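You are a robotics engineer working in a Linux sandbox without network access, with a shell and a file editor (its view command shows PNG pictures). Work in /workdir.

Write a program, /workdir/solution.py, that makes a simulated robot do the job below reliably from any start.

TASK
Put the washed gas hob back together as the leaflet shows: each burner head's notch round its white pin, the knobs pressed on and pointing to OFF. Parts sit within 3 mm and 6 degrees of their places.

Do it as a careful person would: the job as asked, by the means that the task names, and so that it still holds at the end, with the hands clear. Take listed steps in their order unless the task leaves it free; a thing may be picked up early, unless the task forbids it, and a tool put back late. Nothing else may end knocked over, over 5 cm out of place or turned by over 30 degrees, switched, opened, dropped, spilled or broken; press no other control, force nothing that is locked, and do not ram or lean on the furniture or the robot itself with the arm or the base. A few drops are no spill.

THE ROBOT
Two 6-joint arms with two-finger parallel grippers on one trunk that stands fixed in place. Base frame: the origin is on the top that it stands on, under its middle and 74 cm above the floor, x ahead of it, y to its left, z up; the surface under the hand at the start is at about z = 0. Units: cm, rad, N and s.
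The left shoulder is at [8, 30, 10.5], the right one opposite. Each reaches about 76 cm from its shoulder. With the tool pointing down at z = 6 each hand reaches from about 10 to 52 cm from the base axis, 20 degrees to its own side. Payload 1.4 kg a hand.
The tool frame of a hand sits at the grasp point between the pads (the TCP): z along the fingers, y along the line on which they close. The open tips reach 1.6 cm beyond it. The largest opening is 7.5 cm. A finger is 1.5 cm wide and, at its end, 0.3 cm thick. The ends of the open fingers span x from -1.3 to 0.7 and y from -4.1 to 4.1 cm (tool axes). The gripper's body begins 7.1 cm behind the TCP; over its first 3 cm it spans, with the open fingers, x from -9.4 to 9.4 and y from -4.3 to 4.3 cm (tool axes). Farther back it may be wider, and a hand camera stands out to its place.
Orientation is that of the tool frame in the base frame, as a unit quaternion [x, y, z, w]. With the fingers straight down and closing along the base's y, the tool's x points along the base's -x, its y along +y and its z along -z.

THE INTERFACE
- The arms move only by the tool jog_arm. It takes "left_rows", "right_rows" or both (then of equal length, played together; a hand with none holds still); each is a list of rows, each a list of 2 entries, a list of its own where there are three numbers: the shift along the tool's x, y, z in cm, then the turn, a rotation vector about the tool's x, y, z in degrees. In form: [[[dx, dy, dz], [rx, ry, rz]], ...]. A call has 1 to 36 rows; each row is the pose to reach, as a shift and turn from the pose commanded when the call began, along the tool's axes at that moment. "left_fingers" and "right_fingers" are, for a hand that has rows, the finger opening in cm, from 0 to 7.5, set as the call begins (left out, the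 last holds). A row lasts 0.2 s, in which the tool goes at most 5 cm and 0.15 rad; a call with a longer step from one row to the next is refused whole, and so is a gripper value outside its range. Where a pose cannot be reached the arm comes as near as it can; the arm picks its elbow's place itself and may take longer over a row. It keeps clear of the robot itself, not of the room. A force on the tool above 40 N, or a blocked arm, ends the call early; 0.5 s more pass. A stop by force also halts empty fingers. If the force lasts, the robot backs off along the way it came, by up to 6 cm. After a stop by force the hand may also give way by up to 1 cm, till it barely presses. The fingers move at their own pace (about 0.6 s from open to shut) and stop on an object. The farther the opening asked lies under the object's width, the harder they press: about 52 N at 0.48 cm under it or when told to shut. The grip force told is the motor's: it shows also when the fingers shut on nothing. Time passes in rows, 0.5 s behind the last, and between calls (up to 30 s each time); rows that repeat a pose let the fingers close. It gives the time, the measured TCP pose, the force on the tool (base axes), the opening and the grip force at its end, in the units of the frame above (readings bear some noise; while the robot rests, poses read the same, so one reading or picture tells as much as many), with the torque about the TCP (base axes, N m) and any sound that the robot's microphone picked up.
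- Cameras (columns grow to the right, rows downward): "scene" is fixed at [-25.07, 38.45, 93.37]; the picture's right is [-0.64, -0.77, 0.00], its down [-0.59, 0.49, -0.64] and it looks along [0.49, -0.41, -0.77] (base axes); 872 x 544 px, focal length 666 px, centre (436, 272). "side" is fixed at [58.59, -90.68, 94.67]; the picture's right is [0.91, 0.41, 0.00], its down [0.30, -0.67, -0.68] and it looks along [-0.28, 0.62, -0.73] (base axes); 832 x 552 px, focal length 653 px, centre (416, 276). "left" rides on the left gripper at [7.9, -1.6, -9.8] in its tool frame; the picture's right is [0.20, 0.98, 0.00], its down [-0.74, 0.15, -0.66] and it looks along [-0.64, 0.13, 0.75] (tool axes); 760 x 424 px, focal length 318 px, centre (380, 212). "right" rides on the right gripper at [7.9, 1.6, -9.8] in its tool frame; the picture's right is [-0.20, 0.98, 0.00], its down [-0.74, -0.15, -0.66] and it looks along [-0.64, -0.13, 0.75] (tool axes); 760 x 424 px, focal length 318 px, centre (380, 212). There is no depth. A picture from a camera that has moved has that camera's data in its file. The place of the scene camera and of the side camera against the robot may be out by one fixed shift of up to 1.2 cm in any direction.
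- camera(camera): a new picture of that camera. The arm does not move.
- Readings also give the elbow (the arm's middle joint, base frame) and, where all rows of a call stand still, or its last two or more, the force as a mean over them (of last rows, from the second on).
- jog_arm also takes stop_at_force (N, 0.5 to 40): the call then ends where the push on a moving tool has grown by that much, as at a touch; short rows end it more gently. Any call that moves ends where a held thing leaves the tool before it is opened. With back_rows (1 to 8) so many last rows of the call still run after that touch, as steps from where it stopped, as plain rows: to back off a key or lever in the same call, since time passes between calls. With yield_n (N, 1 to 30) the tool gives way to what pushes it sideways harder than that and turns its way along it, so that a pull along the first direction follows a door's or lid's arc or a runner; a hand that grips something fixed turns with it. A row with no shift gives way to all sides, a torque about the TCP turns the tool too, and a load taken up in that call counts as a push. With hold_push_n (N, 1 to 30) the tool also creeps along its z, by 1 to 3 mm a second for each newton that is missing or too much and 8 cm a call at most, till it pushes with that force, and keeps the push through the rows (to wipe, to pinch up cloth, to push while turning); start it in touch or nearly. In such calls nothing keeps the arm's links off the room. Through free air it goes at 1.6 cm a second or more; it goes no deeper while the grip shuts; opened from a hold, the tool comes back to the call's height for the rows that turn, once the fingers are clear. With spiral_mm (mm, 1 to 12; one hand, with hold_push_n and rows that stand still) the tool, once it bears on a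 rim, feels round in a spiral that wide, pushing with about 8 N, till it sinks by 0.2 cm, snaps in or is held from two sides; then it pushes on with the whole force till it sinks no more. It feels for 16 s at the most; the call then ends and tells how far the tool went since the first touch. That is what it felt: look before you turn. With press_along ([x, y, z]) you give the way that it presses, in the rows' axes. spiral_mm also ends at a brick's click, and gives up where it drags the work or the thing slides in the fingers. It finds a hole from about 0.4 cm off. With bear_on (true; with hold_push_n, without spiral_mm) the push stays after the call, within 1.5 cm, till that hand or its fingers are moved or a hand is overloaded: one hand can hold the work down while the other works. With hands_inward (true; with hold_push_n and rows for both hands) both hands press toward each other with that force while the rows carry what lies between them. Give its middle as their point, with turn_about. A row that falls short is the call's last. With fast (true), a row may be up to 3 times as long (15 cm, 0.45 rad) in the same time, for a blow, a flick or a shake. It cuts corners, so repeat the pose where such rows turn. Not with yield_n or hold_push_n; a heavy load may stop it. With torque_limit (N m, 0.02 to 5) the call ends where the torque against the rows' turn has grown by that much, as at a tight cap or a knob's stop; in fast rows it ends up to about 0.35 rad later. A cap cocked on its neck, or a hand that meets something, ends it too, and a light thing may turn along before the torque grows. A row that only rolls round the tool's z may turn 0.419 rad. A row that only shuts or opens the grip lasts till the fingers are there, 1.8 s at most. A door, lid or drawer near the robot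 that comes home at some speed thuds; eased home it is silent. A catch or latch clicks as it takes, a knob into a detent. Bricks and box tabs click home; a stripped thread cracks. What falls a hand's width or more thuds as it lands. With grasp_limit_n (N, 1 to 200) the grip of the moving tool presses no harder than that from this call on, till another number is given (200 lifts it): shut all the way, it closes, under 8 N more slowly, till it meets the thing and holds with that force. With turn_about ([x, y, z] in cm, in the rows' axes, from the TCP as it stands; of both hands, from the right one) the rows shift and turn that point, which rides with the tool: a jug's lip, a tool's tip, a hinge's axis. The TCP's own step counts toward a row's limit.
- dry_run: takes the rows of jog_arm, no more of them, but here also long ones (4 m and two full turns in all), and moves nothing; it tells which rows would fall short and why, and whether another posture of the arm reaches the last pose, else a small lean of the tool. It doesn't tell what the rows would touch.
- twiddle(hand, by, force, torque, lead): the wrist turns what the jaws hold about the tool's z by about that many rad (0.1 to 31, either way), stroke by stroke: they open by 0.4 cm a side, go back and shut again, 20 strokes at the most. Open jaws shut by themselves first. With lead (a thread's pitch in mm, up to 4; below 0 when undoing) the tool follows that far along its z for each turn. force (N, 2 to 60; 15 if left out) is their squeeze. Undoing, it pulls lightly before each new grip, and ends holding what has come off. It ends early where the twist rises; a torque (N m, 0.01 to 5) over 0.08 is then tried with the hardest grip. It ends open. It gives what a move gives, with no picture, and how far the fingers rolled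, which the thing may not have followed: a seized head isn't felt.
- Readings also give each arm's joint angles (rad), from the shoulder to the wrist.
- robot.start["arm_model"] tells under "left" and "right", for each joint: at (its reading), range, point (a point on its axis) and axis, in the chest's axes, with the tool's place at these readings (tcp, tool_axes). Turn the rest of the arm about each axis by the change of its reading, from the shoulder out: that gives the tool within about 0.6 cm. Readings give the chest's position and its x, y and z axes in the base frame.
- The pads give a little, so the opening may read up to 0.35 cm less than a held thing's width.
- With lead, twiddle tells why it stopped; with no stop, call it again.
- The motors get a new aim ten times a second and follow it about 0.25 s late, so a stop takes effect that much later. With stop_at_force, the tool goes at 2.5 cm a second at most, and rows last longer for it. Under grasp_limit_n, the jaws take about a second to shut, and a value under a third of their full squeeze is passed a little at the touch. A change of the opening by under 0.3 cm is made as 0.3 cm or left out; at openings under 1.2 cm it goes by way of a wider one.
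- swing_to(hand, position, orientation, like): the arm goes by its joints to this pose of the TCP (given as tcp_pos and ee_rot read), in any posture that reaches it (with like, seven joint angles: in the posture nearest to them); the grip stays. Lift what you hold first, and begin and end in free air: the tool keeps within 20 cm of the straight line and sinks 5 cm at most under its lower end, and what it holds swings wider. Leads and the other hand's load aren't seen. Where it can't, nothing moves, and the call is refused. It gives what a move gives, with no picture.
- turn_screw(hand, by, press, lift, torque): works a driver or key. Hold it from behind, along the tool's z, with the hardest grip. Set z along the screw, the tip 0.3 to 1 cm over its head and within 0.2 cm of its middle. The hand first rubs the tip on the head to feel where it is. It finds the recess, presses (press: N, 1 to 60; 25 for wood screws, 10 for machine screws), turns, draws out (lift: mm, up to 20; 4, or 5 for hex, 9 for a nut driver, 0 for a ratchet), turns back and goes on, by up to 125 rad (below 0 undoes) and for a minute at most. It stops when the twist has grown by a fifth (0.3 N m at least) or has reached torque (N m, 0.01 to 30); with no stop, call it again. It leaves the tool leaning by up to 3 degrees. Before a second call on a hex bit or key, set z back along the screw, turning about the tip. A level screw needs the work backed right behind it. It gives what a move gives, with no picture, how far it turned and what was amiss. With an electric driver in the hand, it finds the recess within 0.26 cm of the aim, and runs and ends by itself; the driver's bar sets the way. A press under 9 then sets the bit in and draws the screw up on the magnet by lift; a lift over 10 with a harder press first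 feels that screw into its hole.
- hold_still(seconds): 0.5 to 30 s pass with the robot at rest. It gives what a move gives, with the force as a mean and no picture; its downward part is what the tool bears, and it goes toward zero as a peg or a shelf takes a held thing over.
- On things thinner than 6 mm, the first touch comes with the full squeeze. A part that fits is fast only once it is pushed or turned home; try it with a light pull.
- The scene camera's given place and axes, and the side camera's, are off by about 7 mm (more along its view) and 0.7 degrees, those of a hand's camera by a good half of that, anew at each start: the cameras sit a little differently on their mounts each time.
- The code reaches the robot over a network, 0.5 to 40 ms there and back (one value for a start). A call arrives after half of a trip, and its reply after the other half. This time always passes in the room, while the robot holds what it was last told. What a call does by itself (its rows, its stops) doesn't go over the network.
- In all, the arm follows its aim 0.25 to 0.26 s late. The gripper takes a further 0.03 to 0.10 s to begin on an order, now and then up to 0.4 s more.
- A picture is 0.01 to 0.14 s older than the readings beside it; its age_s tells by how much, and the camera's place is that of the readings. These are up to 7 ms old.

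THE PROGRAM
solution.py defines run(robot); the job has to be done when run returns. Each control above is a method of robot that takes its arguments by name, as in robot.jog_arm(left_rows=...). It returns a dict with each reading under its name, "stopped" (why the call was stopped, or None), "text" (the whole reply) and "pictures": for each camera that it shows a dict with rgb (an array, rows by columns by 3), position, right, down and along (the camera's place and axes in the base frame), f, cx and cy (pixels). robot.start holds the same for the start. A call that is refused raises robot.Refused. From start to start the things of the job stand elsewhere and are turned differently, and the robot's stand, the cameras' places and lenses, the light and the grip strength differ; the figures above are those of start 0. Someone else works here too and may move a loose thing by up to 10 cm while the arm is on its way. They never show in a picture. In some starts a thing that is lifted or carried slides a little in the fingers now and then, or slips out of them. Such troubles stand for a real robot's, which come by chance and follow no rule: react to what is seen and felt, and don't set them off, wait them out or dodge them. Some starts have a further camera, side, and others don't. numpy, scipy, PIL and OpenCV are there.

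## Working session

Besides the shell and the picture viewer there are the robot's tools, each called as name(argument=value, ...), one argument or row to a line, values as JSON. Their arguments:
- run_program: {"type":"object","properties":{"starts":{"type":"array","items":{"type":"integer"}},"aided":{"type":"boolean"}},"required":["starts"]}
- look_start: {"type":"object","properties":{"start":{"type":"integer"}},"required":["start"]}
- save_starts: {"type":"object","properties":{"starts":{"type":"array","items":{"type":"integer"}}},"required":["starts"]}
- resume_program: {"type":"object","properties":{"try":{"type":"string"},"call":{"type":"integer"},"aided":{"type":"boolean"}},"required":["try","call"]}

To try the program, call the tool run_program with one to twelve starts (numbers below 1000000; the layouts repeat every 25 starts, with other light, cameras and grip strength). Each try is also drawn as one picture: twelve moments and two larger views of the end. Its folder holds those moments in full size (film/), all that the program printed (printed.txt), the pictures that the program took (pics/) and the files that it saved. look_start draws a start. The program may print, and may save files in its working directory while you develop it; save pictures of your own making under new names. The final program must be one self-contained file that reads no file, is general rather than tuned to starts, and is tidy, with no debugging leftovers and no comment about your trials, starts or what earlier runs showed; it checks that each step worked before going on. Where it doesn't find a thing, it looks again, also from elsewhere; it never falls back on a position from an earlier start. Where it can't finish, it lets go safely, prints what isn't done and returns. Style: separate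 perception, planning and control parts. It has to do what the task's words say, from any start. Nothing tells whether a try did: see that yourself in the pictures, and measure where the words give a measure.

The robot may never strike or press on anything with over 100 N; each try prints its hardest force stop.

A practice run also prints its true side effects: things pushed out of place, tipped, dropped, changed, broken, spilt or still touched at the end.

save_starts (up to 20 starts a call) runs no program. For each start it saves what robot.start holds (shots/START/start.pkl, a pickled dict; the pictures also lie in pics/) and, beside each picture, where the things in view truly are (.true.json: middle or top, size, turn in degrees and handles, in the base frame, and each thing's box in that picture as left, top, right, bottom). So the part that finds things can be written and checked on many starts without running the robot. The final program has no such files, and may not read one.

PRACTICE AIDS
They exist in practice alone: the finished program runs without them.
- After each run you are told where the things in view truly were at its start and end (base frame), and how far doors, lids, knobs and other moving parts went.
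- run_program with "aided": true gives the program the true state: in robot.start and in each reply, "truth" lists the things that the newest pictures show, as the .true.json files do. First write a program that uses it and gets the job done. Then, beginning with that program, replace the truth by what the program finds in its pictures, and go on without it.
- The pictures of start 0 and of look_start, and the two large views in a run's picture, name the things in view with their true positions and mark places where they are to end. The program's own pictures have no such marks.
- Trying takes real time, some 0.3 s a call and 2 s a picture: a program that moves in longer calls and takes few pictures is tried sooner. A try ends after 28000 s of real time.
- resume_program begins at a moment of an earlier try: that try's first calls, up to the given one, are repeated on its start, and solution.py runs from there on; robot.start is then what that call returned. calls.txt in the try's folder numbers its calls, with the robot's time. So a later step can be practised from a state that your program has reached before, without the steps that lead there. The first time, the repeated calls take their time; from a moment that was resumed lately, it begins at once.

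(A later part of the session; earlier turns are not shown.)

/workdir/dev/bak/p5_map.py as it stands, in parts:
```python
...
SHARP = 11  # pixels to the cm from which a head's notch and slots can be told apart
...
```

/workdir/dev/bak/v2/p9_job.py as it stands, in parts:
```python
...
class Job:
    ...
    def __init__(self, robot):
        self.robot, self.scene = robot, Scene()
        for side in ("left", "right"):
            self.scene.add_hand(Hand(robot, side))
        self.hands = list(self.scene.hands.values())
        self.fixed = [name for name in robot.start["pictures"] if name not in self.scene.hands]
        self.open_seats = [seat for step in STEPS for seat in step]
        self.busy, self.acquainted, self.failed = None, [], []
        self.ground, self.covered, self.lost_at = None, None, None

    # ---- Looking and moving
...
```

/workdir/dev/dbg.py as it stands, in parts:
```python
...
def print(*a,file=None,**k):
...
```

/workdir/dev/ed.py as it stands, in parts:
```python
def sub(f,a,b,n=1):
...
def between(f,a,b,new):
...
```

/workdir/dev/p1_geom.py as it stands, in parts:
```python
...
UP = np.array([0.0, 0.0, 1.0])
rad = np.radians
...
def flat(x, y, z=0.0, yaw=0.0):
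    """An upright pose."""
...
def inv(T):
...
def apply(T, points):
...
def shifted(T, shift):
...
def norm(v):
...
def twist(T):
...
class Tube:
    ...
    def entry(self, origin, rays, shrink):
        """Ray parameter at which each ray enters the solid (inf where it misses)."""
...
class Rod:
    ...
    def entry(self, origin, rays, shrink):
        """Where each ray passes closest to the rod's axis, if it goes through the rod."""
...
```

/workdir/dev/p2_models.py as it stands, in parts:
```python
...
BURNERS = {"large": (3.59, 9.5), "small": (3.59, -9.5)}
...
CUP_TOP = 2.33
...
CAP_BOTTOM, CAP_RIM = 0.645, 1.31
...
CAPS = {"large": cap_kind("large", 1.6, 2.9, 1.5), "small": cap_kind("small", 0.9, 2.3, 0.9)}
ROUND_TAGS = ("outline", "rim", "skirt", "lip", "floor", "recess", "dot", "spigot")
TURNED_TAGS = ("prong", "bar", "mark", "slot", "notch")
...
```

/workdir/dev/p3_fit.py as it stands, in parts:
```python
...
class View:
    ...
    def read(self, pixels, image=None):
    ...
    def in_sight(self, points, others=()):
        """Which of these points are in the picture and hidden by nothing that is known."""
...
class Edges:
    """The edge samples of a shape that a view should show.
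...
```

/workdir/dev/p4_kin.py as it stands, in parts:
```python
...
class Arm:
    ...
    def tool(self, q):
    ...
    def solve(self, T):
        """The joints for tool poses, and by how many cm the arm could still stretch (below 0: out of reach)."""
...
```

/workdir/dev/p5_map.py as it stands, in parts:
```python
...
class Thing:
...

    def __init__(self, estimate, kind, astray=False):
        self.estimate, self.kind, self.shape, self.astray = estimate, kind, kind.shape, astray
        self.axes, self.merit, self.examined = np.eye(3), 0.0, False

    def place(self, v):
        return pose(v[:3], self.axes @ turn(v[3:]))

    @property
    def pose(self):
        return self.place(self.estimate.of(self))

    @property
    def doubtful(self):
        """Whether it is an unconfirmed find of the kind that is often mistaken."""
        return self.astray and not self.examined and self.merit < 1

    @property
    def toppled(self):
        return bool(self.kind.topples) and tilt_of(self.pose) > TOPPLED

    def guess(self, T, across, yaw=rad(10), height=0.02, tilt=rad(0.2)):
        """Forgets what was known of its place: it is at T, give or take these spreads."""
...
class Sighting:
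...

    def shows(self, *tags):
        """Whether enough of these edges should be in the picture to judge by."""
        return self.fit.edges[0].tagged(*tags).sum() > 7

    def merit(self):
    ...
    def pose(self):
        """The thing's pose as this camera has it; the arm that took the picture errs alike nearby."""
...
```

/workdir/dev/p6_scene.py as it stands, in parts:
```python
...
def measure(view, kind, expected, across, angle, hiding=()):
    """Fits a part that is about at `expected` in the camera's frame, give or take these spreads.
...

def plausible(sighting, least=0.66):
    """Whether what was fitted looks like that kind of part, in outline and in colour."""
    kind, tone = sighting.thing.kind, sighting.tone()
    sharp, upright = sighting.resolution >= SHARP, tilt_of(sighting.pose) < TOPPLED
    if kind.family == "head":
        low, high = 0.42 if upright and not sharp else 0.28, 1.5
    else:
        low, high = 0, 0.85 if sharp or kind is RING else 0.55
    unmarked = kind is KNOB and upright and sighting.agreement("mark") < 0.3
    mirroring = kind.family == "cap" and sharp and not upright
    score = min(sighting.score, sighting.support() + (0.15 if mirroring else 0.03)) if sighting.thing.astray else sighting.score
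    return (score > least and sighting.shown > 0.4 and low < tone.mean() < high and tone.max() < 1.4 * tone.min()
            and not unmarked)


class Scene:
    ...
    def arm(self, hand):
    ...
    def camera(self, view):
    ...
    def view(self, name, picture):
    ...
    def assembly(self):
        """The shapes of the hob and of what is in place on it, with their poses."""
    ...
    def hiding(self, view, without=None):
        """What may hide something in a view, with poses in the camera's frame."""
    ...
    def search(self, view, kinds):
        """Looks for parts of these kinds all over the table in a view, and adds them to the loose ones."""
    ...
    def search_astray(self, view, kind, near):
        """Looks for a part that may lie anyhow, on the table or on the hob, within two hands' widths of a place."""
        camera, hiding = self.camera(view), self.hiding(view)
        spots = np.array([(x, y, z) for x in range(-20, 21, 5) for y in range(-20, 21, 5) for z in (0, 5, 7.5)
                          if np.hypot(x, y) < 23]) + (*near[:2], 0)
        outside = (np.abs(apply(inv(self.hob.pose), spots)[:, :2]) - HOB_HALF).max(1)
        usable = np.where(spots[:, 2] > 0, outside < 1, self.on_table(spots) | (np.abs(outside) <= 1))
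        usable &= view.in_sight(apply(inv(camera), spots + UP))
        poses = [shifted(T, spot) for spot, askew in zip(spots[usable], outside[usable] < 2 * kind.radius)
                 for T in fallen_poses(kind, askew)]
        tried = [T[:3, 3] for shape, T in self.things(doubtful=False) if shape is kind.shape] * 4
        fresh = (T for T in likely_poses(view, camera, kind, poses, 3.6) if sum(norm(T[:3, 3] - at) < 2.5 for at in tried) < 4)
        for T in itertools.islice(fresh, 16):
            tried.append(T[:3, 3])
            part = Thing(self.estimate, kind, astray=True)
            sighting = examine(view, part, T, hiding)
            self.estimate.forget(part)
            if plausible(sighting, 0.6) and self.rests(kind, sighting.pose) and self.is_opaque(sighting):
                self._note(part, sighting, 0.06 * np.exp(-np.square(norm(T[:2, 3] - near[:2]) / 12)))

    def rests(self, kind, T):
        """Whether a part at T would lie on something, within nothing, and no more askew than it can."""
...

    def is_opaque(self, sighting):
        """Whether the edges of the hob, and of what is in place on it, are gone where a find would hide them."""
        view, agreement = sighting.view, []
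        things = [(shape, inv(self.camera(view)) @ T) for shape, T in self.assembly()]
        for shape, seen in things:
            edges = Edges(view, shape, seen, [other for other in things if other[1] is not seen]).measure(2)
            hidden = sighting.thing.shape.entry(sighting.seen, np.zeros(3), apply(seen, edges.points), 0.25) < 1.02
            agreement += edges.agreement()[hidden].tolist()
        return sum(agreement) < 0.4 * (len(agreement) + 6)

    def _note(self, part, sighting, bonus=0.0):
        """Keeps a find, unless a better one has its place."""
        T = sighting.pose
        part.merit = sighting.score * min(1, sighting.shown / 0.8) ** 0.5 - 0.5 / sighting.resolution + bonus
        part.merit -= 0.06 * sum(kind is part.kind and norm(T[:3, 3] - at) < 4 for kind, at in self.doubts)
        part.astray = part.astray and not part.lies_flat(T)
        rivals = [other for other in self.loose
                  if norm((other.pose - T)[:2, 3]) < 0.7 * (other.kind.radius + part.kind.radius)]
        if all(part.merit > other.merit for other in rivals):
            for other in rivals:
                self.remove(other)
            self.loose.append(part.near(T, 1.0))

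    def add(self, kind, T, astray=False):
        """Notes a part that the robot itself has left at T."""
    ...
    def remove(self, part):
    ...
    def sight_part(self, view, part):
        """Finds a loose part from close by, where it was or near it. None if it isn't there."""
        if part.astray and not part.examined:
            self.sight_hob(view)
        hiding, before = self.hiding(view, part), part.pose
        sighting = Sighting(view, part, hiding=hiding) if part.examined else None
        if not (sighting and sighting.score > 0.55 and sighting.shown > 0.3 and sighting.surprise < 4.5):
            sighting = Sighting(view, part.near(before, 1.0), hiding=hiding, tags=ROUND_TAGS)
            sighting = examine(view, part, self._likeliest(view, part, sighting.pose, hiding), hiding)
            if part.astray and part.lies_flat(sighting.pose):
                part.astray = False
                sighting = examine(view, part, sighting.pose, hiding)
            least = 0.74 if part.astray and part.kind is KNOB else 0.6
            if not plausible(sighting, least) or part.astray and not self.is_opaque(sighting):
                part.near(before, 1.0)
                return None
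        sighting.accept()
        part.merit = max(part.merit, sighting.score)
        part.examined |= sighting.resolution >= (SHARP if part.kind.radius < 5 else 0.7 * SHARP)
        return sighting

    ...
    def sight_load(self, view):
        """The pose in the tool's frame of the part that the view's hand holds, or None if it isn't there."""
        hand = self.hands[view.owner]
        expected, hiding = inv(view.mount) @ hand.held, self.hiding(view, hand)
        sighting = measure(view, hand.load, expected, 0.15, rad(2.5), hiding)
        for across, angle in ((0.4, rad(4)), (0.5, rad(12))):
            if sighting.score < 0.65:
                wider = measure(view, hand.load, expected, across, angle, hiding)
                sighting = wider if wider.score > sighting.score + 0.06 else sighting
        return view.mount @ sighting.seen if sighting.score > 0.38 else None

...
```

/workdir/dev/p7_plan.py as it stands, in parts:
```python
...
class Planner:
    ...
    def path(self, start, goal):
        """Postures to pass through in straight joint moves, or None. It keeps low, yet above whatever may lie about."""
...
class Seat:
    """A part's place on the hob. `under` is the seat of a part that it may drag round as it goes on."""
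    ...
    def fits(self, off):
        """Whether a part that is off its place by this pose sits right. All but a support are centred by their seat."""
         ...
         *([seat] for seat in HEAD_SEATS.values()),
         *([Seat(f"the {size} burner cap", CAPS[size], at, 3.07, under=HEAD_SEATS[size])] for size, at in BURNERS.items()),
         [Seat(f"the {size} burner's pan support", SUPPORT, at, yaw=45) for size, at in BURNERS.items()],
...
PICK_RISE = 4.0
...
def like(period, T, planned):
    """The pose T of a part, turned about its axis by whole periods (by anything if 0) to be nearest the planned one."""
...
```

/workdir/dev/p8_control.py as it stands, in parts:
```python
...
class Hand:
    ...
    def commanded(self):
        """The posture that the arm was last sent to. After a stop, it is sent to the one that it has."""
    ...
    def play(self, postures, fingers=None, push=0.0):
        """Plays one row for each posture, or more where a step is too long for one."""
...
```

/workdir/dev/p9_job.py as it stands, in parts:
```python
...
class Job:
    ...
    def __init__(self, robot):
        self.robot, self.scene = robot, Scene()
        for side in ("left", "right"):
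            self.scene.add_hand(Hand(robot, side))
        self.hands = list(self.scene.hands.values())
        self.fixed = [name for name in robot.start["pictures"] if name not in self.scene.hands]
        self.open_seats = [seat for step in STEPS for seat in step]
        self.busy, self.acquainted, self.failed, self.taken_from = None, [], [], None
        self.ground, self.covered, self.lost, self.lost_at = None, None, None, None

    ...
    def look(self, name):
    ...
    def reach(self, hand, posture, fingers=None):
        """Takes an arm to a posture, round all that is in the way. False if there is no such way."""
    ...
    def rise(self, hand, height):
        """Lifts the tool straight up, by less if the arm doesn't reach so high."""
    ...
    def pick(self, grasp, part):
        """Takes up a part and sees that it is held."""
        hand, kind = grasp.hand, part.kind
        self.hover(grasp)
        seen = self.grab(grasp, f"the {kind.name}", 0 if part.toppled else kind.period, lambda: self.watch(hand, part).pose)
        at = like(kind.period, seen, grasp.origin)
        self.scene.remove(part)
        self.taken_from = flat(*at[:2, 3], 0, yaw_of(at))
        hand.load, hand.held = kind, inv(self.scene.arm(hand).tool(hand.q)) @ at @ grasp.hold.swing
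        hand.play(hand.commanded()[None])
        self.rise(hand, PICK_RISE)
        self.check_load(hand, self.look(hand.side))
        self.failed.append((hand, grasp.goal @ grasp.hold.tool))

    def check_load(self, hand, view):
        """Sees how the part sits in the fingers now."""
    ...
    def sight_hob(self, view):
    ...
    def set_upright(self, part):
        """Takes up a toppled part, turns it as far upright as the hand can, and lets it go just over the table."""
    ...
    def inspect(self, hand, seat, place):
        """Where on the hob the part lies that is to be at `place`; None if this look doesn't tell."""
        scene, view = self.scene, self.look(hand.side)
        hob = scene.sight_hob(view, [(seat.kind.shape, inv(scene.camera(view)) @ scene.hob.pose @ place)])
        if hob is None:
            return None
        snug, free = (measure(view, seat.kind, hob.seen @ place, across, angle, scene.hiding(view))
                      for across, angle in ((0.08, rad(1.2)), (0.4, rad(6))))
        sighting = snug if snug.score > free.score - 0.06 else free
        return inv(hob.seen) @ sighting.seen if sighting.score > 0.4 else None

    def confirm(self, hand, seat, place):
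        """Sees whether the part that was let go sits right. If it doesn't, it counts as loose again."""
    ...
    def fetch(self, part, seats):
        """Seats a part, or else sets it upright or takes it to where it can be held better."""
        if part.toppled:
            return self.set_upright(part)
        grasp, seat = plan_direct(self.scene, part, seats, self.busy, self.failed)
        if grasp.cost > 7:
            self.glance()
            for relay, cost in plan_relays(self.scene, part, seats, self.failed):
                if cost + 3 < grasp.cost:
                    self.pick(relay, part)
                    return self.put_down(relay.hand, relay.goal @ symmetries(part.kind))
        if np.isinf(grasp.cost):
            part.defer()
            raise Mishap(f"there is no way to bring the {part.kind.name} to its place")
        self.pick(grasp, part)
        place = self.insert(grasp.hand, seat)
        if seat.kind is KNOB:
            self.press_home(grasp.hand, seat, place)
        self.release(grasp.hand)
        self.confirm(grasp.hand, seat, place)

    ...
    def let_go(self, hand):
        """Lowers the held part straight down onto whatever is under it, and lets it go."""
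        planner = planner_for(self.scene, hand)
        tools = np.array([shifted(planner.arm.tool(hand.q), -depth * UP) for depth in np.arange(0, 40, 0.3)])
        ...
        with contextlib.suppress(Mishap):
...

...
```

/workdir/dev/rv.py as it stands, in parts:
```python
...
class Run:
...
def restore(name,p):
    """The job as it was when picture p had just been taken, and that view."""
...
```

View /tmp/a.png

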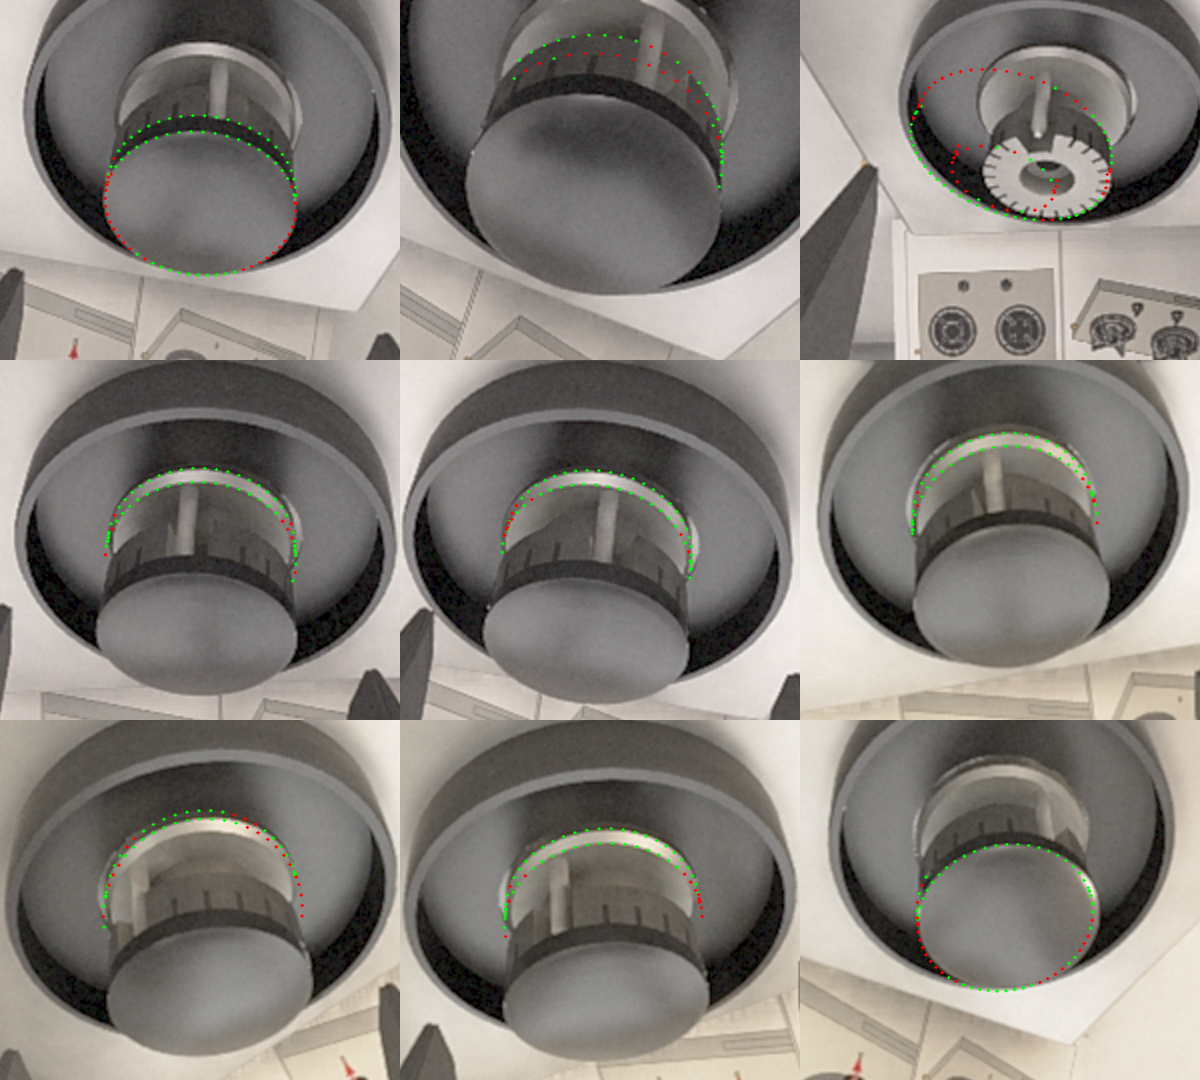

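```bash
cd /workdir/dev; cat > s43.py <<'E'
import glob,re,os,sys
n=0;runs=0
for d in sorted(glob.glob('/workdir/runs/0[12]*')):
    if not os.path.exists(d+'/trace.txt') or int(os.path.basename(d)[:3])<14: continue
    L=open(d+'/trace.txt').read().split('\n'); runs+=1
    for i,l in enumerate(L):
        if 'STOPPED' in l and 'left the tool' in l:
            prev=[x for x in L[max(0,i-25):i] if re.search(r'\] +(pick|insert|gauge|bear down|put down|press|held vs)',x)][-1]
            nxt=next((x for x in L[i:i+6] if 'RECOVER' in x),'')
            tp=[x for x in L[:i] if '] pick' in x][-1]; w=[x for x in L[:i] if ' watch' in x][-1]
            print(os.path.basename(d),re.search(r'c\d+ p\d+',l)[0],re.search(r'row \d+',l)[0],'| after',prev.split('] ')[1].strip()[:16],'|',nxt.split('RECOVER')[-1][:70],'| from',re.search(r'\((\S+ \S+)',w)[1] if '(' in w else '')
print(runs)
E
./py s43.py | cut -c1-170
```

```text
016_start5 c109 p35 row 7 | after insert the large |  right spill ring w 0.0 at [37.24 -4.08 14.4 ] | from 46.81 0.38
016_start5 c289 p99 row 6 | after pick left cost 3 |  left pan support w 0.0 at [47.75 20.06 12.9 ] | from 48.25 18.28
017_start4 c133 p47 row 5 | after pick left cost 0 |  left large burner cap w 0.0 at [20.56  6.76  5.73] | from 20.56 6.82
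017_start4 c149 p52 row 5 | after pick left cost 1 |  left large burner cap w 0.0 at [18.73  6.58  5.5 ] | from 18.67 6.29
017_start7 c288 p99 row 5 | after pick left cost 6 |  left pan support w 0.0 at [29.74 25.37 11.27] | from 31.75 21.50
019_start20 c95 p30 row 6 | after insert the large |  right spill ring w 0.0 at [ 37.44 -46.84  14.77] | from 44.67 -48.35
020_start13 c228 p67 row 5 | after pick right cost  |  right small burner cap w 0.0 at [32.31 22.21  5.93] | from 32.57 22.33
020_start16 c38 p13 row 5 | after pick left cost 0 |  left spill ring w 0.0 at [21.26 13.46  5.56] | from 16.92 9.69
020_start19 c107 p34 row 9 | after insert the large |  right large burner head w 0.0 at [26.14 -7.32 14.86] | from 14.34 0.05
020_start19 c151 p47 row 5 | after pick right cost  |  right small burner head w 0.0 at [ 13.68 -49.99   6.4 ] | from 13.86 -50.20
022_start5 c108 p32 row 20 | after held vs plan (0. |  left small burner cap w 0.0 at [14.63  2.82  6.13] | from 36.01 8.92
022_start7 c242 p63 row 5 | after held vs plan (0. |  right large burner head w 0.0 at [ 9.8  -2.69  9.83] | from 10.55 3.03
023_start41 c76 p24 row 5 | after insert the small |  right spill ring w 0.0 at [12.45  7.61 14.64] | from 18.47 9.54
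023_start41 c275 p76 row 5 | after pick right cost  |  right small burner cap w 0.0 at [ 26.11 -39.24   5.61] | from 26.26 -39.38
023_start43 c212 p63 row 1 | after insert the small |  left small burner cap w 0.0 at [13.97 71.49  5.77] | from 13.75 71.61
023_start45 c318 p96 row 4 | after insert the large |  left pan support w 0.0 at [42.1  21.19 15.34] | from 43.67 27.42
024_start27 c172 p52 row 13 | after insert the large |  right large burner cap w 0.0 at [ 26.39 -46.15  12.61] | from 7.71 -48.26
024_start34 c321 p90 row 5 | after pick left cost 2 |  left pan support w 0.0 at [-14.88  10.42  10.52] | from -13.01 13.46
024_start41 c42 p14 row 1 | after insert the large |  right spill ring w 0.0 at [ 48.59 -33.42   5.78] | from 52.19 -28.97
024_start41 c343 p99 row 18 | after put down 4 [[ 38 |  right pan support w 0.0 at [ 36.47 -49.17  15.45] | from 78.61 -30.79
025_start35 c505 p161 row 4 | after insert the large |  right large burner cap w 0.0 at [ 43.27 -26.46  13.67] | from 41.93 -30.83
025_start36 c439 p142 row 5 | after pick left cost 4 |  left large burner cap w 4.39 at [42.3  29.45 10.82] | from 42.00 29.46
025_start36 c445 p144 row 4 | after put down 181 [[2 |  left large burner cap w 0.0 at [41.43 24.58 14.98] | from 42.00 29.46
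025_start37 c249 p74 row 7 | after insert the small |  right small burner cap w 0.0 at [31.1  -3.56 13.39] | from 21.20 3.70
025_start66 c92 p27 row 5 | after pick right cost  |  right spill ring w 0.0 at [ 48.14 -33.93   5.43] | from 51.73 -29.43
025_start66 c456 p134 row 5 | after pick right cost  |  right pan support w 0.0 at [ 74.81 -33.96  15.54] | from 78.56 -31.34
025_start66 c505 p147 row 6 | after insert the small |  right pan support w 0.0 at [ 37.76 -37.4   18.24] | from 35.01 -51.03
75
```

```bash
cd /workdir/dev; grep -E "p15[5-9] |p16[01] " /workdir/runs/025_start35/trace.txt | grep -v "hob sc\|engage\|PRINT" | cut -c1-200; grep -E "p13[89] |p14[0-2] " /workdir/runs/025_start36/trace.txt | grep -v "hob sc\|engage\|PRINT" | cut -c1-200; sed -n 1,58p p3_fit.py; sed -n 1,30p p2_models.py; sed -n 146,167p p2_models.py
```

```text
[1544 c485 p155 t1110] comb right sca(26,0)0.76 kkn(22,-28)0.78 kkn(15,-47)0.76 psu(41,-67)0.77 psu(23,25)0.87 lca*(47,-32)0.53 lca*(47,-7)0.51 lca(30,64)0.51 lca*(22,-24)0.50 lca*(42,-12)0.60 lca*(42
[1544 c485 p155 t1110] MISHAP in watch the large burner cap isn't where it was
[1544 c485 p155 t1110] RECOVER right None w 7.48 at [ 39.33 -28.33  16.51]
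[1544 c485 p155 t1110] === serve the large burner cap rss 368 cpu 567
[1553 c488 p156 t1119]   watch large burner cap sc 0.83 n 68 sur 0.0 dbt 3.05 (42.01 -30.89 4.98 | 0.4 -3.2 0.0) in tool (-0.22 -0.22 9.74 | 
[1554 c488 p156 t1119] pick right cost 2.8 lean 20 at [-0.04  0.    2.04] open 7.5
[1557 c491 p157 t1124]   watch large burner cap sc 0.75 n 66 sur 0.5 dbt 0.20 (42.02 -30.93 4.95 | 0.6 -3.1 -0.0) in tool (2.33 -0.05 6.19 | 1
[1561 c494 p158 t1130]   watch large burner cap sc 0.66 n 46 sur 1.8 dbt 0.16 (42.03 -30.83 4.70 | 0.5 -2.8 0.1) in tool (0.74 0.16 2.18 | 14
[1565 c497 p159 t1134]   watch large burner cap sc 0.62 n 68 sur 1.6 dbt 0.15 (42.12 -30.75 5.01 | 0.6 -3.3 0.1) in tool (0.49 0.08 1.77 | 13
[1568 c500 p160 t1139]   watch large burner cap sc 0.64 n 52 sur 1.4 dbt 0.14 (41.93 -30.83 4.76 | 0.6 -2.8 0.0) in tool (0.76 -0.06 2.01 | 1
[1571 c504 p161 t1143]     measure sc 0.68 n 62 sur 1.4 dbt 0.15 (0.05 -0.12 0.04 | -2.1 1.7 -0.0)
[1571 c504 p161 t1143]   held vs plan (-0.04 -0.05 -0.06 | -1.6 1.8 -0.0) width 5.8
[1571 c504 p161 t1143] insert the large burner cap
[1573 c505 p161 t1145] STOPPED jog_arm stopped in row 4 (right hand): the held thing left the tool; the commanded pose is now the measured one
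[1573 c506 p161 t1145] MISHAP in play the right arm was stopped (stopped in row 4 (right hand): the held thing left the tool; the commanded pose is now the measured one)
[1573 c506 p161 t1145] RECOVER right large burner cap w 0.0 at [ 43.27 -26.46  13.67]
[1424 c425 p138 t974] comb left sca(19,70)0.83 psu(38,86)0.81 kkn(16,55)0.86 kkn(19,46)0.86 she(20,66)0.57 psu(38,-9)0.86 lca*(42,49)0.63 lca*(45,34)0.52 lca*(30,61)0.54 lca*(42,30)0.66 lca*(41,35)0.7
[1438 c428 p139 t984] comb left sca(19,70)0.83 psu(38,86)0.81 kkn(16,55)0.86 kkn(19,46)0.86 she(20,66)0.57 psu(38,-9)0.86 lca*(42,49)0.63 lca*(45,34)0.52 lca*(30,61)0.54 lca*(42,30)0.66
[1438 c428 p139 t984] MISHAP in watch the large burner cap isn't where it was
[1438 c428 p139 t984] RECOVER left None w 7.49 at [37.   35.01 16.65]
[1438 c428 p139 t984] === serve the large burner cap rss 353 cpu 521
[1446 c431 p140 t995]   watch large burner cap sc 0.90 n 69 sur 0.0 dbt 3.04 (41.89 29.64 4.95 | 0.7 -2.6 -0.0) in tool (0.21 -0.27 10.09 | 
[1447 c431 p140 t995] pick left cost 4.2 lean 20 at [-0.04  0.    2.04] open 7.5
[1449 c434 p141 t1000]   watch large burner cap sc 0.86 n 64 sur 1.8 dbt 0.20 (42.06 29.45 4.82 | 0.9 -2.5 -0.1) in tool (2.23 -0.27 6.37 | 2
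[1454 c437 p142 t1007]   watch large burner cap sc 0.67 n 46 sur 1.5 dbt 0.16 (42.00 29.46 4.68 | 0.9 -2.3 -0.1) in tool (0.74 -0.04 2.04 | 2
[1457 c439 p142 t1011] STOPPED jog_arm stopped in row 5 (left hand): the held thing left the tool; the commanded pose is now the measured one
[1457 c440 p142 t1011] MISHAP in play the left arm was stopped (stopped in row 5 (left hand): the held thing left the tool; the commanded pose is now the measured one)
[1457 c440 p142 t1011] RECOVER left large burner cap w 4.39 at [42.3  29.45 10.82]
# ======================================================================================
# Perception: fitting shapes to pictures
# ======================================================================================

SHARP = 11  # pixels to the cm from which fine details, such as a head's notch and slots, can be told apart


class View:
    """One picture. Poses called `seen` are in its camera's frame (right, down, along)."""

    BORDER = 90

    def __init__(self, picture):
        self.owner, self.wobble = None, np.r_[[0.02] * 3, [rad(0.03)] * 3]
        self.rgb = np.ascontiguousarray(picture["rgb"], np.uint8)
        self.grey = self.rgb[..., 1:3].mean(2, dtype=np.float32)
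        self.f = float(picture["f"])
        self.centre = np.array([picture["cx"], picture["cy"]], float) - 0.5
        axes = np.c_[picture["right"], picture["down"], picture["along"]]
        self.told = pose(picture["position"], Rotation.from_matrix(axes).as_matrix())
        self.size = np.array(self.grey.shape[::-1])
        self.blockers, self.layers = [], {}

    def place(self, errors):
        """The camera's pose, given the errors of its owner."""
        return self.told @ from_twist(errors) if len(errors) else self.told

    def pinned(self, camera):
        """The same view, with its camera's pose taken as known."""
        view = View.__new__(View)
        view.__dict__.update(self.__dict__, owner=None, told=camera, wobble=np.full(6, 1e-4))
        return view

    def pixels(self, points):
        return self.f * points[..., :2] / np.maximum(points[..., 2:], 1e-3) + self.centre

    def rays(self, pixels):
        return np.c_[(pixels - self.centre) / self.f, np.ones(len(pixels))]

    def inside(self, pixels, margin=2):
        return np.all((pixels > margin) & (pixels < self.size - 1 - margin), axis=-1)

    def read(self, pixels, image=None):
        grid = np.asarray(pixels, np.float32).reshape(len(pixels), -1, 2)
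        image = self.grey if image is None else image
        values = cv2.remap(image, grid, None, cv2.INTER_LINEAR, borderMode=cv2.BORDER_REPLICATE)
        return values.reshape(pixels.shape[:-1] + image.shape[2:]).astype(np.float32)

    def layer(self, sector):
        """Where edges lie that get brighter towards one of 16 directions; from 16 on, of either sign. It has a border."""
        if sector not in self.layers:
            smooth, level = cv2.GaussianBlur(self.grey, (0, 0), 1.0), cv2.blur(self.grey, (9, 9)) + 30
            gx, gy = (cv2.Sobel(smooth, cv2.CV_32F, *d, ksize=3) / (4 * level) for d in ((1, 0), (0, 1)))
            size = np.hypot(gx, gy) + 1e-6
            facing = (gx * np.cos(sector * np.pi / 8) + gy * np.sin(sector * np.pi / 8)) / size
            layer = (np.abs(facing) if sector >= 16 else np.maximum(facing, 0)) ** 8 * np.minimum(size / 0.12, 1)
            layer = cv2.dilate(layer.astype(np.float32), cv2.getStructuringElement(cv2.MORPH_ELLIPSE, (5, 5)))
            self.layers[sector] = np.pad((255 * cv2.GaussianBlur(layer, (0, 0), 1.25)).astype(np.uint8), self.BORDER)
# ======================================================================================
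# What the things look like
# ======================================================================================
# The hob's frame lies in the middle of its top, x towards the back (where OFF is), y to the left.
# A part's frame lies under its middle; x is a head's notch, a knob's mark or a support's prong.

HOB_TOP = 5.0
HOB_HALF = (12.35, 18.85)
BURNERS = {"large": (3.59, 9.5), "small": (3.59, -9.5)}
SPINDLES = [(-8.715, 6.0), (-8.715, -6.0)]
DOTS = [(x + dx, y + dy, r) for x, y in SPINDLES for dx, dy, r in ((0.21, 2.87, 0.42), (-2.135, 1.93, 0.236))]
TABLE_FRONT, TABLE_SIDE, WALL_AT = -39.0, 57.0, 35.6
FLANGE, FLANGE_TOP = 3.05, 0.44
CUP_TOP = 2.33
RING_TOP = 1.79
SPINDLE_TOP = 1.4
HEAD_BOTTOM, HEAD_TOP = 1.17, 2.57
CAP_BOTTOM, CAP_RIM = 0.645, 1.31
KNOB_BASE, KNOB_TOP = 1.28, 2.91
FINGER_TIP = 1.27
FINGER_LEVELS = [(FINGER_TIP, -0.52, 0.66, 0, 0.26), (-1.425, -2.62, 0.68, 0, 0.745), (-5.3, -6.49, 0.7, 0.36, 2.353)]


def hob_shape():
    shape, (hx, hy), z = Shape(), HOB_HALF, -0.16
    shape.solids.append(Block.box((-hx, hx), (-hy, hy), (-HOB_TOP, z)))
    for s in (1, -1):
        shape.line((s * hx, 0.5 - hy, z), (s * hx, hy - 0.5, z), 36, tag="rounded")
        shape.line((0.5 - hx, s * hy, z), (hx - 0.5, s * hy, z), 24, tag="rounded")
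    for at, outer, inner, pin in ((BURNERS["large"], 1.944, 1.43, 2.48), (BURNERS["small"], 1.345, 0.827, 1.88)):
    """A kind of thing. `period` is the turn after which it is the same again (0 if it is round).

    `circles` are what it is first spotted by: (radius, z of the near half, z of the far half, bright side).
    `face` is a circle (radius, z) on its top, where its colour is read.
    `topples` are the tilts, in degrees, at which it may come to lie after a fall.
    """

    def __init__(self, name, shape, height, period, weight, circles, face, topples=()):
        self.name, self.family, self.shape, self.weight = name, name.split()[-1], shape, weight
        self.radius, self.height, self.period, self.circles, self.face = circles[0][0], height, period, circles, face
        self.topples, self.waist = topples, np.mean(circles[0][1:3]) * UP

    def lying(self, R):
        """The pose in which it is turned by R and touches the ground, with its waist above the origin."""
        return pose((*-(R @ self.waist)[:2], -(self.shape.samples[:, :3] @ R[2]).min()), R)


def head_kind(size, weight, radius, recess, *details):
    return Kind(size + " burner head", head_shape(radius, recess, *details), HEAD_TOP, 2 * np.pi, weight,
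                [(radius, HEAD_BOTTOM, HEAD_TOP, 1), (recess, HEAD_TOP, HEAD_TOP, 1)], (recess + 0.4, HEAD_TOP), (37, 90, 180))
```

```bash
cd /workdir/dev; ./py - <<'E'
from ed import *
sub('p2_models.py','''ROUND_TAGS =''','''CAP_PLACES = {CAPS[size]: flat(*at, 3.07) for size, at in BURNERS.items()}
ROUND_TAGS =''')
sub('p7_plan.py','''Seat(f"the {size} burner cap", CAPS[size], at, 3.07, under''','''Seat(f"the {size} burner cap", CAPS[size], at, CAP_SEAT, under''')
sub('p2_models.py','flat(*at, 3.07)','flat(*at, CAP_SEAT)')
sub('p2_models.py','CAP_BOTTOM, CAP_RIM = 0.645, 1.31','CAP_BOTTOM, CAP_RIM, CAP_SEAT = 0.645, 1.31, 3.07')
sub('p5_map.py','''    def shows(self, *tags):''','''    @property
    def evidence(self):
        """How many samples of the thing's edges are borne out."""
        return self.fit.edges[0].agreement().sum()

    def shows(self, *tags):''')
between('p6_scene.py','''        for across, angle in ((0.4, rad(4)), (0.5, rad(12))):''','''        return view.mount @ sighting.seen if''','''        for across, angle, unless in ((0.4, rad(4), 0.65), (0.5, rad(12), 0.52)):
            if sighting.score < unless:
                wider = measure(view, hand.load, expected, across, angle, hiding)
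                if wider.score > sighting.score + 0.06 and wider.evidence > 1.1 * sighting.evidence:
                    sighting = wider
''')
sub('p6_scene.py','''        camera, hiding = self.camera(view), self.hiding(view)
        spots = np.array([(x, y, z) for''','''        camera, hiding, perch = self.camera(view), self.hiding(view), self.perch(view, kind)
        if perch is not None:
            return self.add(kind, perch, astray=True)
        spots = np.array([(x, y, z) for''')
sub('p6_scene.py','''self.rests(kind, sighting.pose) and self.is_opaque(sighting):''','''self.rests(kind, sighting.pose) and self.is_solid(view, sighting):''')
between('p6_scene.py','''    def is_opaque(self, sighting):''','''    def _note(''','''    def is_solid(self, view, sighting):
        """Whether a find has no burner going through it, and hides the known edges that are behind it."""
        kind, agreement = sighting.thing.kind, []
        things = [(shape, inv(self.camera(view)) @ T) for shape, T in self.assembly()]
        *at, z = apply(inv(things[0][1]) @ sighting.seen, kind.waist)
        top = CUP_TOP if kind.family == "head" else CAP_SEAT + CAP_BOTTOM
        if kind.radius < 5 and z < top - 0.1 and norm(np.subtract(list(BURNERS.values()), at)).min() < 2:
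            return False
        for shape, seen in things:
            edges = Edges(view, shape, seen, [other for other in things if other[1] is not seen]).measure(2)
            hidden = kind.shape.entry(sighting.seen, np.zeros(3), apply(seen, edges.points), 0.25) < 1.02
            agreement += edges.agreement()[hidden].tolist()
        return sum(agreement) < 0.4 * (len(agreement) + 6)

    def perch(self, view, kind, without=None):
        """The pose of a cap that is seen to lie on its head, or None. Against the dark ring it is hard to find otherwise."""
        if kind not in CAP_PLACES:
            return None
        expected = inv(self.camera(view)) @ self.hob.pose @ CAP_PLACES[kind]
        if view.f < SHARP * expected[2, 3] or not view.in_sight(expected[None, :3, 3])[0]:
            return None
        sighting = measure_seated(view, kind, expected, self.hiding(view, without))
        if sighting.merit() > 0.5 and sighting.shown > 0.6 and self.is_solid(view, sighting):
            return self.camera(view) @ sighting.seen
        return None

''')
sub('p6_scene.py','''def plausible(sighting, least=0.66):''','''def measure_seated(view, kind, expected, hiding):
    """Fits a part that should sit in its seat. It takes clear signs to find that it doesn't."""
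    snug, free = (measure(view, kind, expected, across, angle, hiding) for across, angle in ((0.08, rad(1.2)), (0.4, rad(6))))
    return free if free.outdoes(snug) else snug


def plausible(sighting, least=0.66):''')
sub('p6_scene.py','''                if wider.score > sighting.score + 0.06 and wider.evidence > 1.1 * sighting.evidence:
                    sighting = wider
''','''                sighting = wider if wider.outdoes(sighting) else sighting
''')
sub('p5_map.py','''    @property
    def evidence(self):
        """How many samples of the thing's edges are borne out."""
        return self.fit.edges[0].agreement().sum()
''','''    def outdoes(self, other):
        """Whether it is clearly the better fit, in the share and in the number of edge samples that are borne out."""
        own, others = (each.fit.edges[0].agreement().sum() for each in (self, other))
        return self.score > other.score + 0.06 and own > 1.08 * others
''')
sub('p6_scene.py','''        if part.astray and not part.examined:
            self.sight_hob(view)
''','''        if part.astray and not part.examined and self.sight_hob(view):
            perch = self.perch(view, part.kind, part)
            if perch is not None:
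                part.guess(perch, 0.1, height=0.1, tilt=rad(1.5)).examined = True
''')
sub('p6_scene.py','part.astray and not self.is_opaque(sighting)','part.astray and not self.is_solid(view, sighting)')
sub('p9_job.py','''        snug, free = (measure(view, seat.kind, hob.seen @ place, across, angle, scene.hiding(view))
                      for across, angle in ((0.08, rad(1.2)), (0.4, rad(6))))
        sighting = snug if snug.score > free.score - 0.06 else free
''','''        sighting = measure_seated(view, seat.kind, hob.seen @ place, scene.hiding(view))
''')
sub('p9_job.py','''        if part.toppled:
            return self.set_upright(part)
''','''        if part.toppled:
            return self.set_upright(part)
        if seats[0].under and seats[0].fits(like(0, inv(self.scene.hob.pose @ seats[0].pose) @ part.pose, np.eye(4))):
            self.scene.remove(part)
            return self.confirm(self.busy, seats[0], seats[0].pose)
''')
sub('p9_job.py','''        self.rise(hand, PICK_RISE)
        self.check_load(hand, self.look(hand.side))
        self.failed''','''        self.rise(hand, PICK_RISE)
        self.lifted_to = hand.q
        self.check_load(hand, self.look(hand.side))
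        self.failed''')
sub('p9_job.py','''        """Lowers the held part straight down onto whatever is under it, and lets it go."""
''','''        """Takes the held part back, if there is a way, then lowers it onto whatever is under it and lets it go."""
        with contextlib.suppress(Mishap):
            self.reach(hand, self.lifted_to)
''')
sub('p9_job.py','''        hand.play(hand.commanded()[None])
        self.rise(hand, PICK_RISE)
        self.lifted_to = hand.q
''','''        self.lifted_to = self.scene.arm(hand).solve(shifted(self.scene.arm(hand).tool(hand.q), PICK_RISE * UP))[0]
        hand.play(hand.commanded()[None])
        self.rise(hand, PICK_RISE)
''')
sub('p9_job.py','''        self.busy, self.acquainted, self.failed, self.taken_from = None, [], [], None
''','''        self.busy, self.acquainted, self.failed = None, [], []
        self.taken_from, self.lifted_to = None, None
''')
E
cat > s44.py <<'E'
from rv import *
# perch on all hand views of some runs, with the true state of the cap
import re
for name in sys.argv[1:]:
    r=Run(name); out=[]
    for p,sn in enumerate(r.snaps,1):
        S=sn['state']
        if not sn['hand'] or sn['hob'] is None or (sn['hand']['load'] or '').endswith('cap'): continue
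        for size in ('large','small'):
            if f'the {size} burner cap' not in S['open'] or f'the {size} burner head' in S['open']: continue
            e=inv(sn['camera'])@sn['hob']@CAP_PLACES[CAPS[size]]
            if not 0<e[2,3]<30 or abs(e[0,3])>1.1*e[2,3] or abs(e[1,3])>.65*e[2,3]: continue
            j,v=restore(name,p); sc=j.scene; sc.loose=[q for q in sc.loose if q.kind is not CAPS[size]]
            sc.sight_hob(v); T=sc.perch(v,CAPS[size]); seat=sc.hob.pose@CAP_PLACES[CAPS[size]]
            tr=[t for t in sn['truth'] if t['name']==size+' burner cap' and norm(np.array(t['centre'])-seat[:3,3])<2]
            if T is not None: o=twist(inv(seat)@T); out.append('%d%s%s(%.2f,%.2f,%.0f)'%(p,size[0],'' if tr else ' FALSE',norm(o[:2]),o[2],np.degrees(norm(o[3:5]))))
            else: out.append('%d%s%s'%(p,size[0],'MISS' if tr else '-'))
    print(name,*out,flush=True)
E
(./py s44.py 025_start35 025_start32 025_start33 025_start37 024_start26 > /tmp/o1 &  ./py s44.py 025_start36 025_start50 025_start59 025_start66 024_start27 024_start28 > /tmp/o2; wait); cat /tmp/o1 /tmp/o2
```

```text
025_start35 82l(0.12,-0.03,0) 82s- 83l(0.05,-0.03,0) 83s- 84l(0.02,-0.01,0) 85l(0.13,0.08,0) 85s- 86l(0.04,-0.05,1) 87lMISS 88l(0.08,-0.05,0) 88s- 89l(0.02,0.01,0) 89s- 90l(0.15,-0.06,0) 90s- 93l(0.07,-0.02,0) 93s- 94l(0.01,-0.00,0) 95l(0.03,0.09,3) 96l(0.09,-0.03,0) 97l(0.10,0.00,2) 98l(0.12,0.02,0) 99l(0.09,0.22,3) 100l(0.09,-0.03,1) 101l(0.06,0.00,1) 102l(0.12,0.11,3) 103l(0.11,-0.03,0) 104l(0.16,0.04,0) 104s- 105l(0.08,-0.01,0) 105s- 106l(0.02,0.08,3) 107l(0.11,-0.03,0) 108l(0.08,-0.00,2) 109l(0.06,-0.06,0) 109s- 110s- 111l(0.16,-0.03,1) 112l(0.14,-0.02,0) 113l(0.31,-0.13,4) 114l(0.16,0.07,2) 115l(0.09,-0.05,0) 116l(0.09,-0.00,1) 117l(0.13,0.02,0) 118lMISS 118s- 119l(0.04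,0.08,0) 119s- 120l(0.16,0.09,2) 121l(0.14,-0.06,0) 122l(0.09,-0.02,1) 123l(0.03,0.05,0) 123s- 124l(0.02,0.03,0) 124s- 127l(0.07,0.00,0) 127s- 128l(0.15,0.09,2) 129l(0.03,0.05,0) 130l(0.19,0.08,0) 130s- 131l(0.11,-0.02,0) 132l(0.03,-0.03,0) 132s- 133l(0.10,-0.05,0) 134l(0.15,0.08,0) 134s- 135l(0.02,0.00,0) 135s- 136l(0.12,-0.11,0) 137l(0.08,-0.00,1) 138l(0.08,-0.00,0) 138s- 139l(0.13,-0.03,0) 140l(0.04,0.09,3) 141l(0.13,0.04,0) 141s- 142l(0.02,-0.02,0) 142s- 145l(0.13,0.06,0) 145s- 146l(0.12,-0.05,1) 147l(0.09,0.02,0) 148l(0.09,-0.04,0) 149l(0.04,0.03,0) 150l(0.16,0.03,0) 150s- 151l(0.02,-0.01,0) 151s- 152l(0.04,0.03,0) 152s- 153l(0.14,-0.06,1) 153s- 154l(0.17,0.08,0) 154s- 155l(0.03,0.01,0) 155s- 156s- 157s- 158s- 159s- 160s- 162l(0.16,0.03,0) 162s FALSE(0.89,-0.11,3) 163lMISS 163s- 164l(0.03,0.01,0) 164s- 165l(0.17,-0.01,0) 165s- 166s- 167l(0.10,-0.00,0) 167s- 168l(0.19,0.06,0) 168s- 169l(0.03,-0.01,1) 169s- 170l(0.13,-0.04,1) 170s- 173l(0.10,-0.02,1) 173s- 174s- 175lMISS 175s- 176l(0.16,0.00,0) 176s FALSE(0.44,0.06,14) 177l(0.07,-0.04,0) 177s FALSE(0.65,0.28,10) 178l(0.10,-0.02,0) 178s- 179l(0.12,0.10,1) 179s- 180l(0.01,0.02,1) 180s- 181s- 184l(0.09,-0.01,0) 184s- 185s- 186lMISS 186s- 187l(0.05,0.06,0) 187s FALSE(1.10,0.78,4) 188l(0.12,-0.01,1) 188s FALSE(0.41,0.54,12) 189s FALSE(0.93,0.31,3) 190l(0.15,-0.01,1) 190s FALSE(0.55,0.38,11) 191l(0.10,0.00,0) 191s- 192l(0.00,-0.02,0) 192s- 193l(0.21,0.07,0) 193s- 194l(0.01,-0.00,1) 194s- 197lMISS 197s- 198s- 199s- 200lMISS 200s- 201l(0.07,0.14,1) 201s- 202l(0.00,0.02,1) 202s- 203l(0.11,0.00,0) 203s- 204s-
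025_start32 58l(0.13,-0.04,2) 77s(0.05,0.35,5) 78s(0.17,0.17,4)
025_start33 54l- 62l(0.11,0.02,0) 71s(0.12,-0.00,0)
025_start37 62l- 63l- 69l(0.08,-0.09,1) 79s- 102s(0.06,0.38,2)
024_start26 72l(0.03,-0.06,0) 76s- 88s(0.11,0.04,1)
025_start36 51l- 51s- 52l- 52s- 53l- 53s- 54l- 54s- 55l- 55s- 72l(0.07,-0.07,0) 73l(0.13,-0.01,1) 73s- 74lMISS 75l(0.21,-0.18,1) 76l(0.14,-0.15,0) 76s- 77l(0.39,-0.11,1) 78l(0.05,-0.03,1) 79l(0.17,-0.05,1) 80l(0.17,-0.21,0) 81l(0.11,-0.06,0) 81s- 82l(0.06,-0.05,0) 82s- 83l(0.13,-0.07,1) 83s- 84l(0.07,-0.04,0) 85l(0.14,-0.08,1) 86l(0.12,-0.10,0) 86s- 87l(0.16,-0.10,0) 88l(0.08,-0.11,0) 88s- 89l(0.13,-0.04,1) 89s- 92l(0.11,-0.08,0) 92s- 93l(0.19,-0.10,1) 94l(0.13,-0.03,1) 95l(0.14,-0.11,0) 95s- 96l(0.08,-0.07,1) 97l(0.07,-0.03,0) 97s- 98s- 99l(0.26,-0.08,0) 99s- 100l(0.20,-0.08,2) 101l(0.05,-0.04,1) 102l(0.21,-0.00,1) 103l(0.07,0.08,1) 106l(0.10,-0.05,0) 106s- 107l(0.04,-0.08,0) 107s- 108l(0.12,-0.01,0) 108s- 109l(0.11,-0.02,2) 112l(0.13,-0.08,0) 113lMISS 113s- 114l(0.15,-0.07,0) 115l(0.01,0.06,3) 116l(0.11,-0.07,0) 116s- 117l(0.09,-0.11,0) 117s- 118l(0.15,-0.11,1) 119lMISS 119s- 120s- 121l(0.28,-0.08,0) 121s- 122l(0.19,-0.12,0) 123l(0.05,-0.04,1) 124l(0.15,-0.02,2) 125l(0.08,-0.11,0) 125s- 126l(0.18,-0.06,1) 127l(0.09,-0.05,0) 128l(0.36,-0.06,1) 129l(0.13,-0.10,0) 129s- 132l(0.13,-0.06,1) 132s- 133l(0.14,-0.08,0) 134l(0.13,-0.07,1) 135l(0.18,-0.15,0) 136l(0.08,-0.00,1) 137s- 138l(0.21,-0.10,0) 138s- 139l(0.04,-0.07,0) 139s- 140l(0.10,-0.00,0) 140s- 141l(0.14,0.06,1) 141s- 142lMISS 142s- 145l(0.19,0.07,0) 145s FALSE(0.91,-0.14,11) 146l(0.07,-0.10,0) 146s- 147s- 148s- 151s- 152s FALSE(0.63,0.40,14) 153s- 154lMISS 154s- 155s- 158s- 159l(0.16,0.06,0) 159s- 160s- 161s- 162l(0.13,-0.01,2) 163l(0.34,-0.12,1) 164l(0.15,0.07,1) 165l(0.17,0.06,1) 177s- 178s-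 179l- 179s- 180l- 180s- 182s- 183l- 183s- 185s- 186l- 186s- 187s FALSE(0.46,0.24,4) 188l- 188s- 191l- 192l- 193l- 194l- 195s- 196l- 197l- 197s- 198l- 198s- 199l- 200l- 200s- 201l- 201s- 202l- 203l- 204l- 204s- 205l- 208l- 209l- 210l- 211l- 214l- 214s- 215l- 216l- 217l- 220l- 220s-
025_start50 44l- 47l- 48l- 48s- 49l- 50l- 50s- 55l(0.09,-0.04,0) 66s(0.04,0.01,0)
025_start59 56l(0.07,0.14,2) 56s- 57s- 65s(0.13,-0.01,0)
025_start66 68s- 69l- 70l- 70s- 76l(0.04,-0.02,0) 89sMISS 90s(0.08,-0.03,0) 91s(0.09,-0.12,0) 92s(0.12,0.04,1) 93s(0.14,-0.13,1) 96s(0.04,0.02,1) 97s(0.10,0.00,0) 98s(0.14,0.03,2) 99s(0.09,0.01,0) 105s(0.06,0.02,0)
024_start27 70l(0.14,0.07,0) 75s- 76s- 77s- 89s(0.08,0.02,1)
024_start28 64l(0.10,-0.03,1) 69s- 70s- 71s- 80s(0.08,-0.05,1)
```

```bash
cd /workdir/dev; cat > s45.py <<'E'
from rv import *
import re
# replays held-part measures where the snug fit was poor
for d in sorted(sum((glob.glob(f'/workdir/runs/{b}_*') for b in sys.argv[1].split(',')),[])):
    name=os.path.basename(d); ps={}
    for l in open(d+'/trace.txt'):
        m=re.match(r'\[\d+ c\d+ p(\d+).*?\]\s+measure sc (\S+) n .* dbt 0.15',l)
        if m and float(m[2])<0.65: ps[int(m[1])]=float(m[2])
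    if not ps: continue
    r=Run(name); out=[]
    for p in ps:
        h=r.snaps[p-1]['hand']
        if not h or not h['load'] or p>=len(r.snaps): continue
        j,v=restore(name,p); new=j.scene.sight_load(v); h2=r.snaps[p]['state']['hands'][v.owner]['held']
        if new is None: out.append('%d %s None(%.2f)'%(p,h['load'][-4:],ps[p])); continue
        dd=twist(inv(h2)@new); jj=twist(inv(h['held'])@new)
        if norm(dd[:3])>.1 or norm(dd[3:])>rad(2): out.append('%d %s %.2f d(%.2f,%.0f) jump(%.2f,%.0f)'%(p,h['load'][-4:],ps[p],norm(dd[:3]),np.degrees(norm(dd[3:])),norm(jj[:3]),np.degrees(norm(jj[3:]))))
        else: out.append('.')
    print(name,*out,flush=True)
E
(./py s45.py 023,022 > /tmp/o1 &  ./py s45.py 024,025 > /tmp/o2; wait); cat /tmp/o1 /tmp/o2
```

```text
022_start1 71  cap 0.60 d(0.30,35) jump(0.11,1)
022_start25 .
023_start24 . . . . .
023_start26 . . .
023_start30 .
023_start41 . . . . 71  cap 0.55 d(1.19,26) jump(0.05,1) .
023_start43 . .
023_start44 . .
023_start45 . .
024_start26 .
024_start27 . . 58  cap 0.63 d(0.43,23) jump(0.11,2) .
024_start28 . . . .
024_start29 . .
024_start31 .
024_start34 . . . .
024_start41 . .
024_start42 . . .
025_start32 . . . . . .
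025_start33 .
025_start35 . . 60  cap 0.63 d(0.62,24) jump(0.03,0) 61  cap 0.60 d(0.45,20) jump(0.14,3) . 63  cap 0.60 d(0.60,26) jump(0.08,1) . 68  cap 0.64 d(1.24,23) jump(0.12,1) 70  cap 0.56 d(0.50,6) jump(1.09,15) . 72  cap 0.62 d(0.78,25) jump(0.10,2) . 77  cap 0.63 d(0.60,23) jump(0.07,0)
025_start36 . . . . 66  cap 0.61 d(1.39,24) jump(0.11,1) .
025_start37 . . .
025_start50 . . . . .
025_start59 .
025_start66 . . . 82  cap 0.63 d(0.15,2) jump(0.07,3) . 84  cap 0.60 d(1.38,26) jump(0.26,1) . . . . .
```

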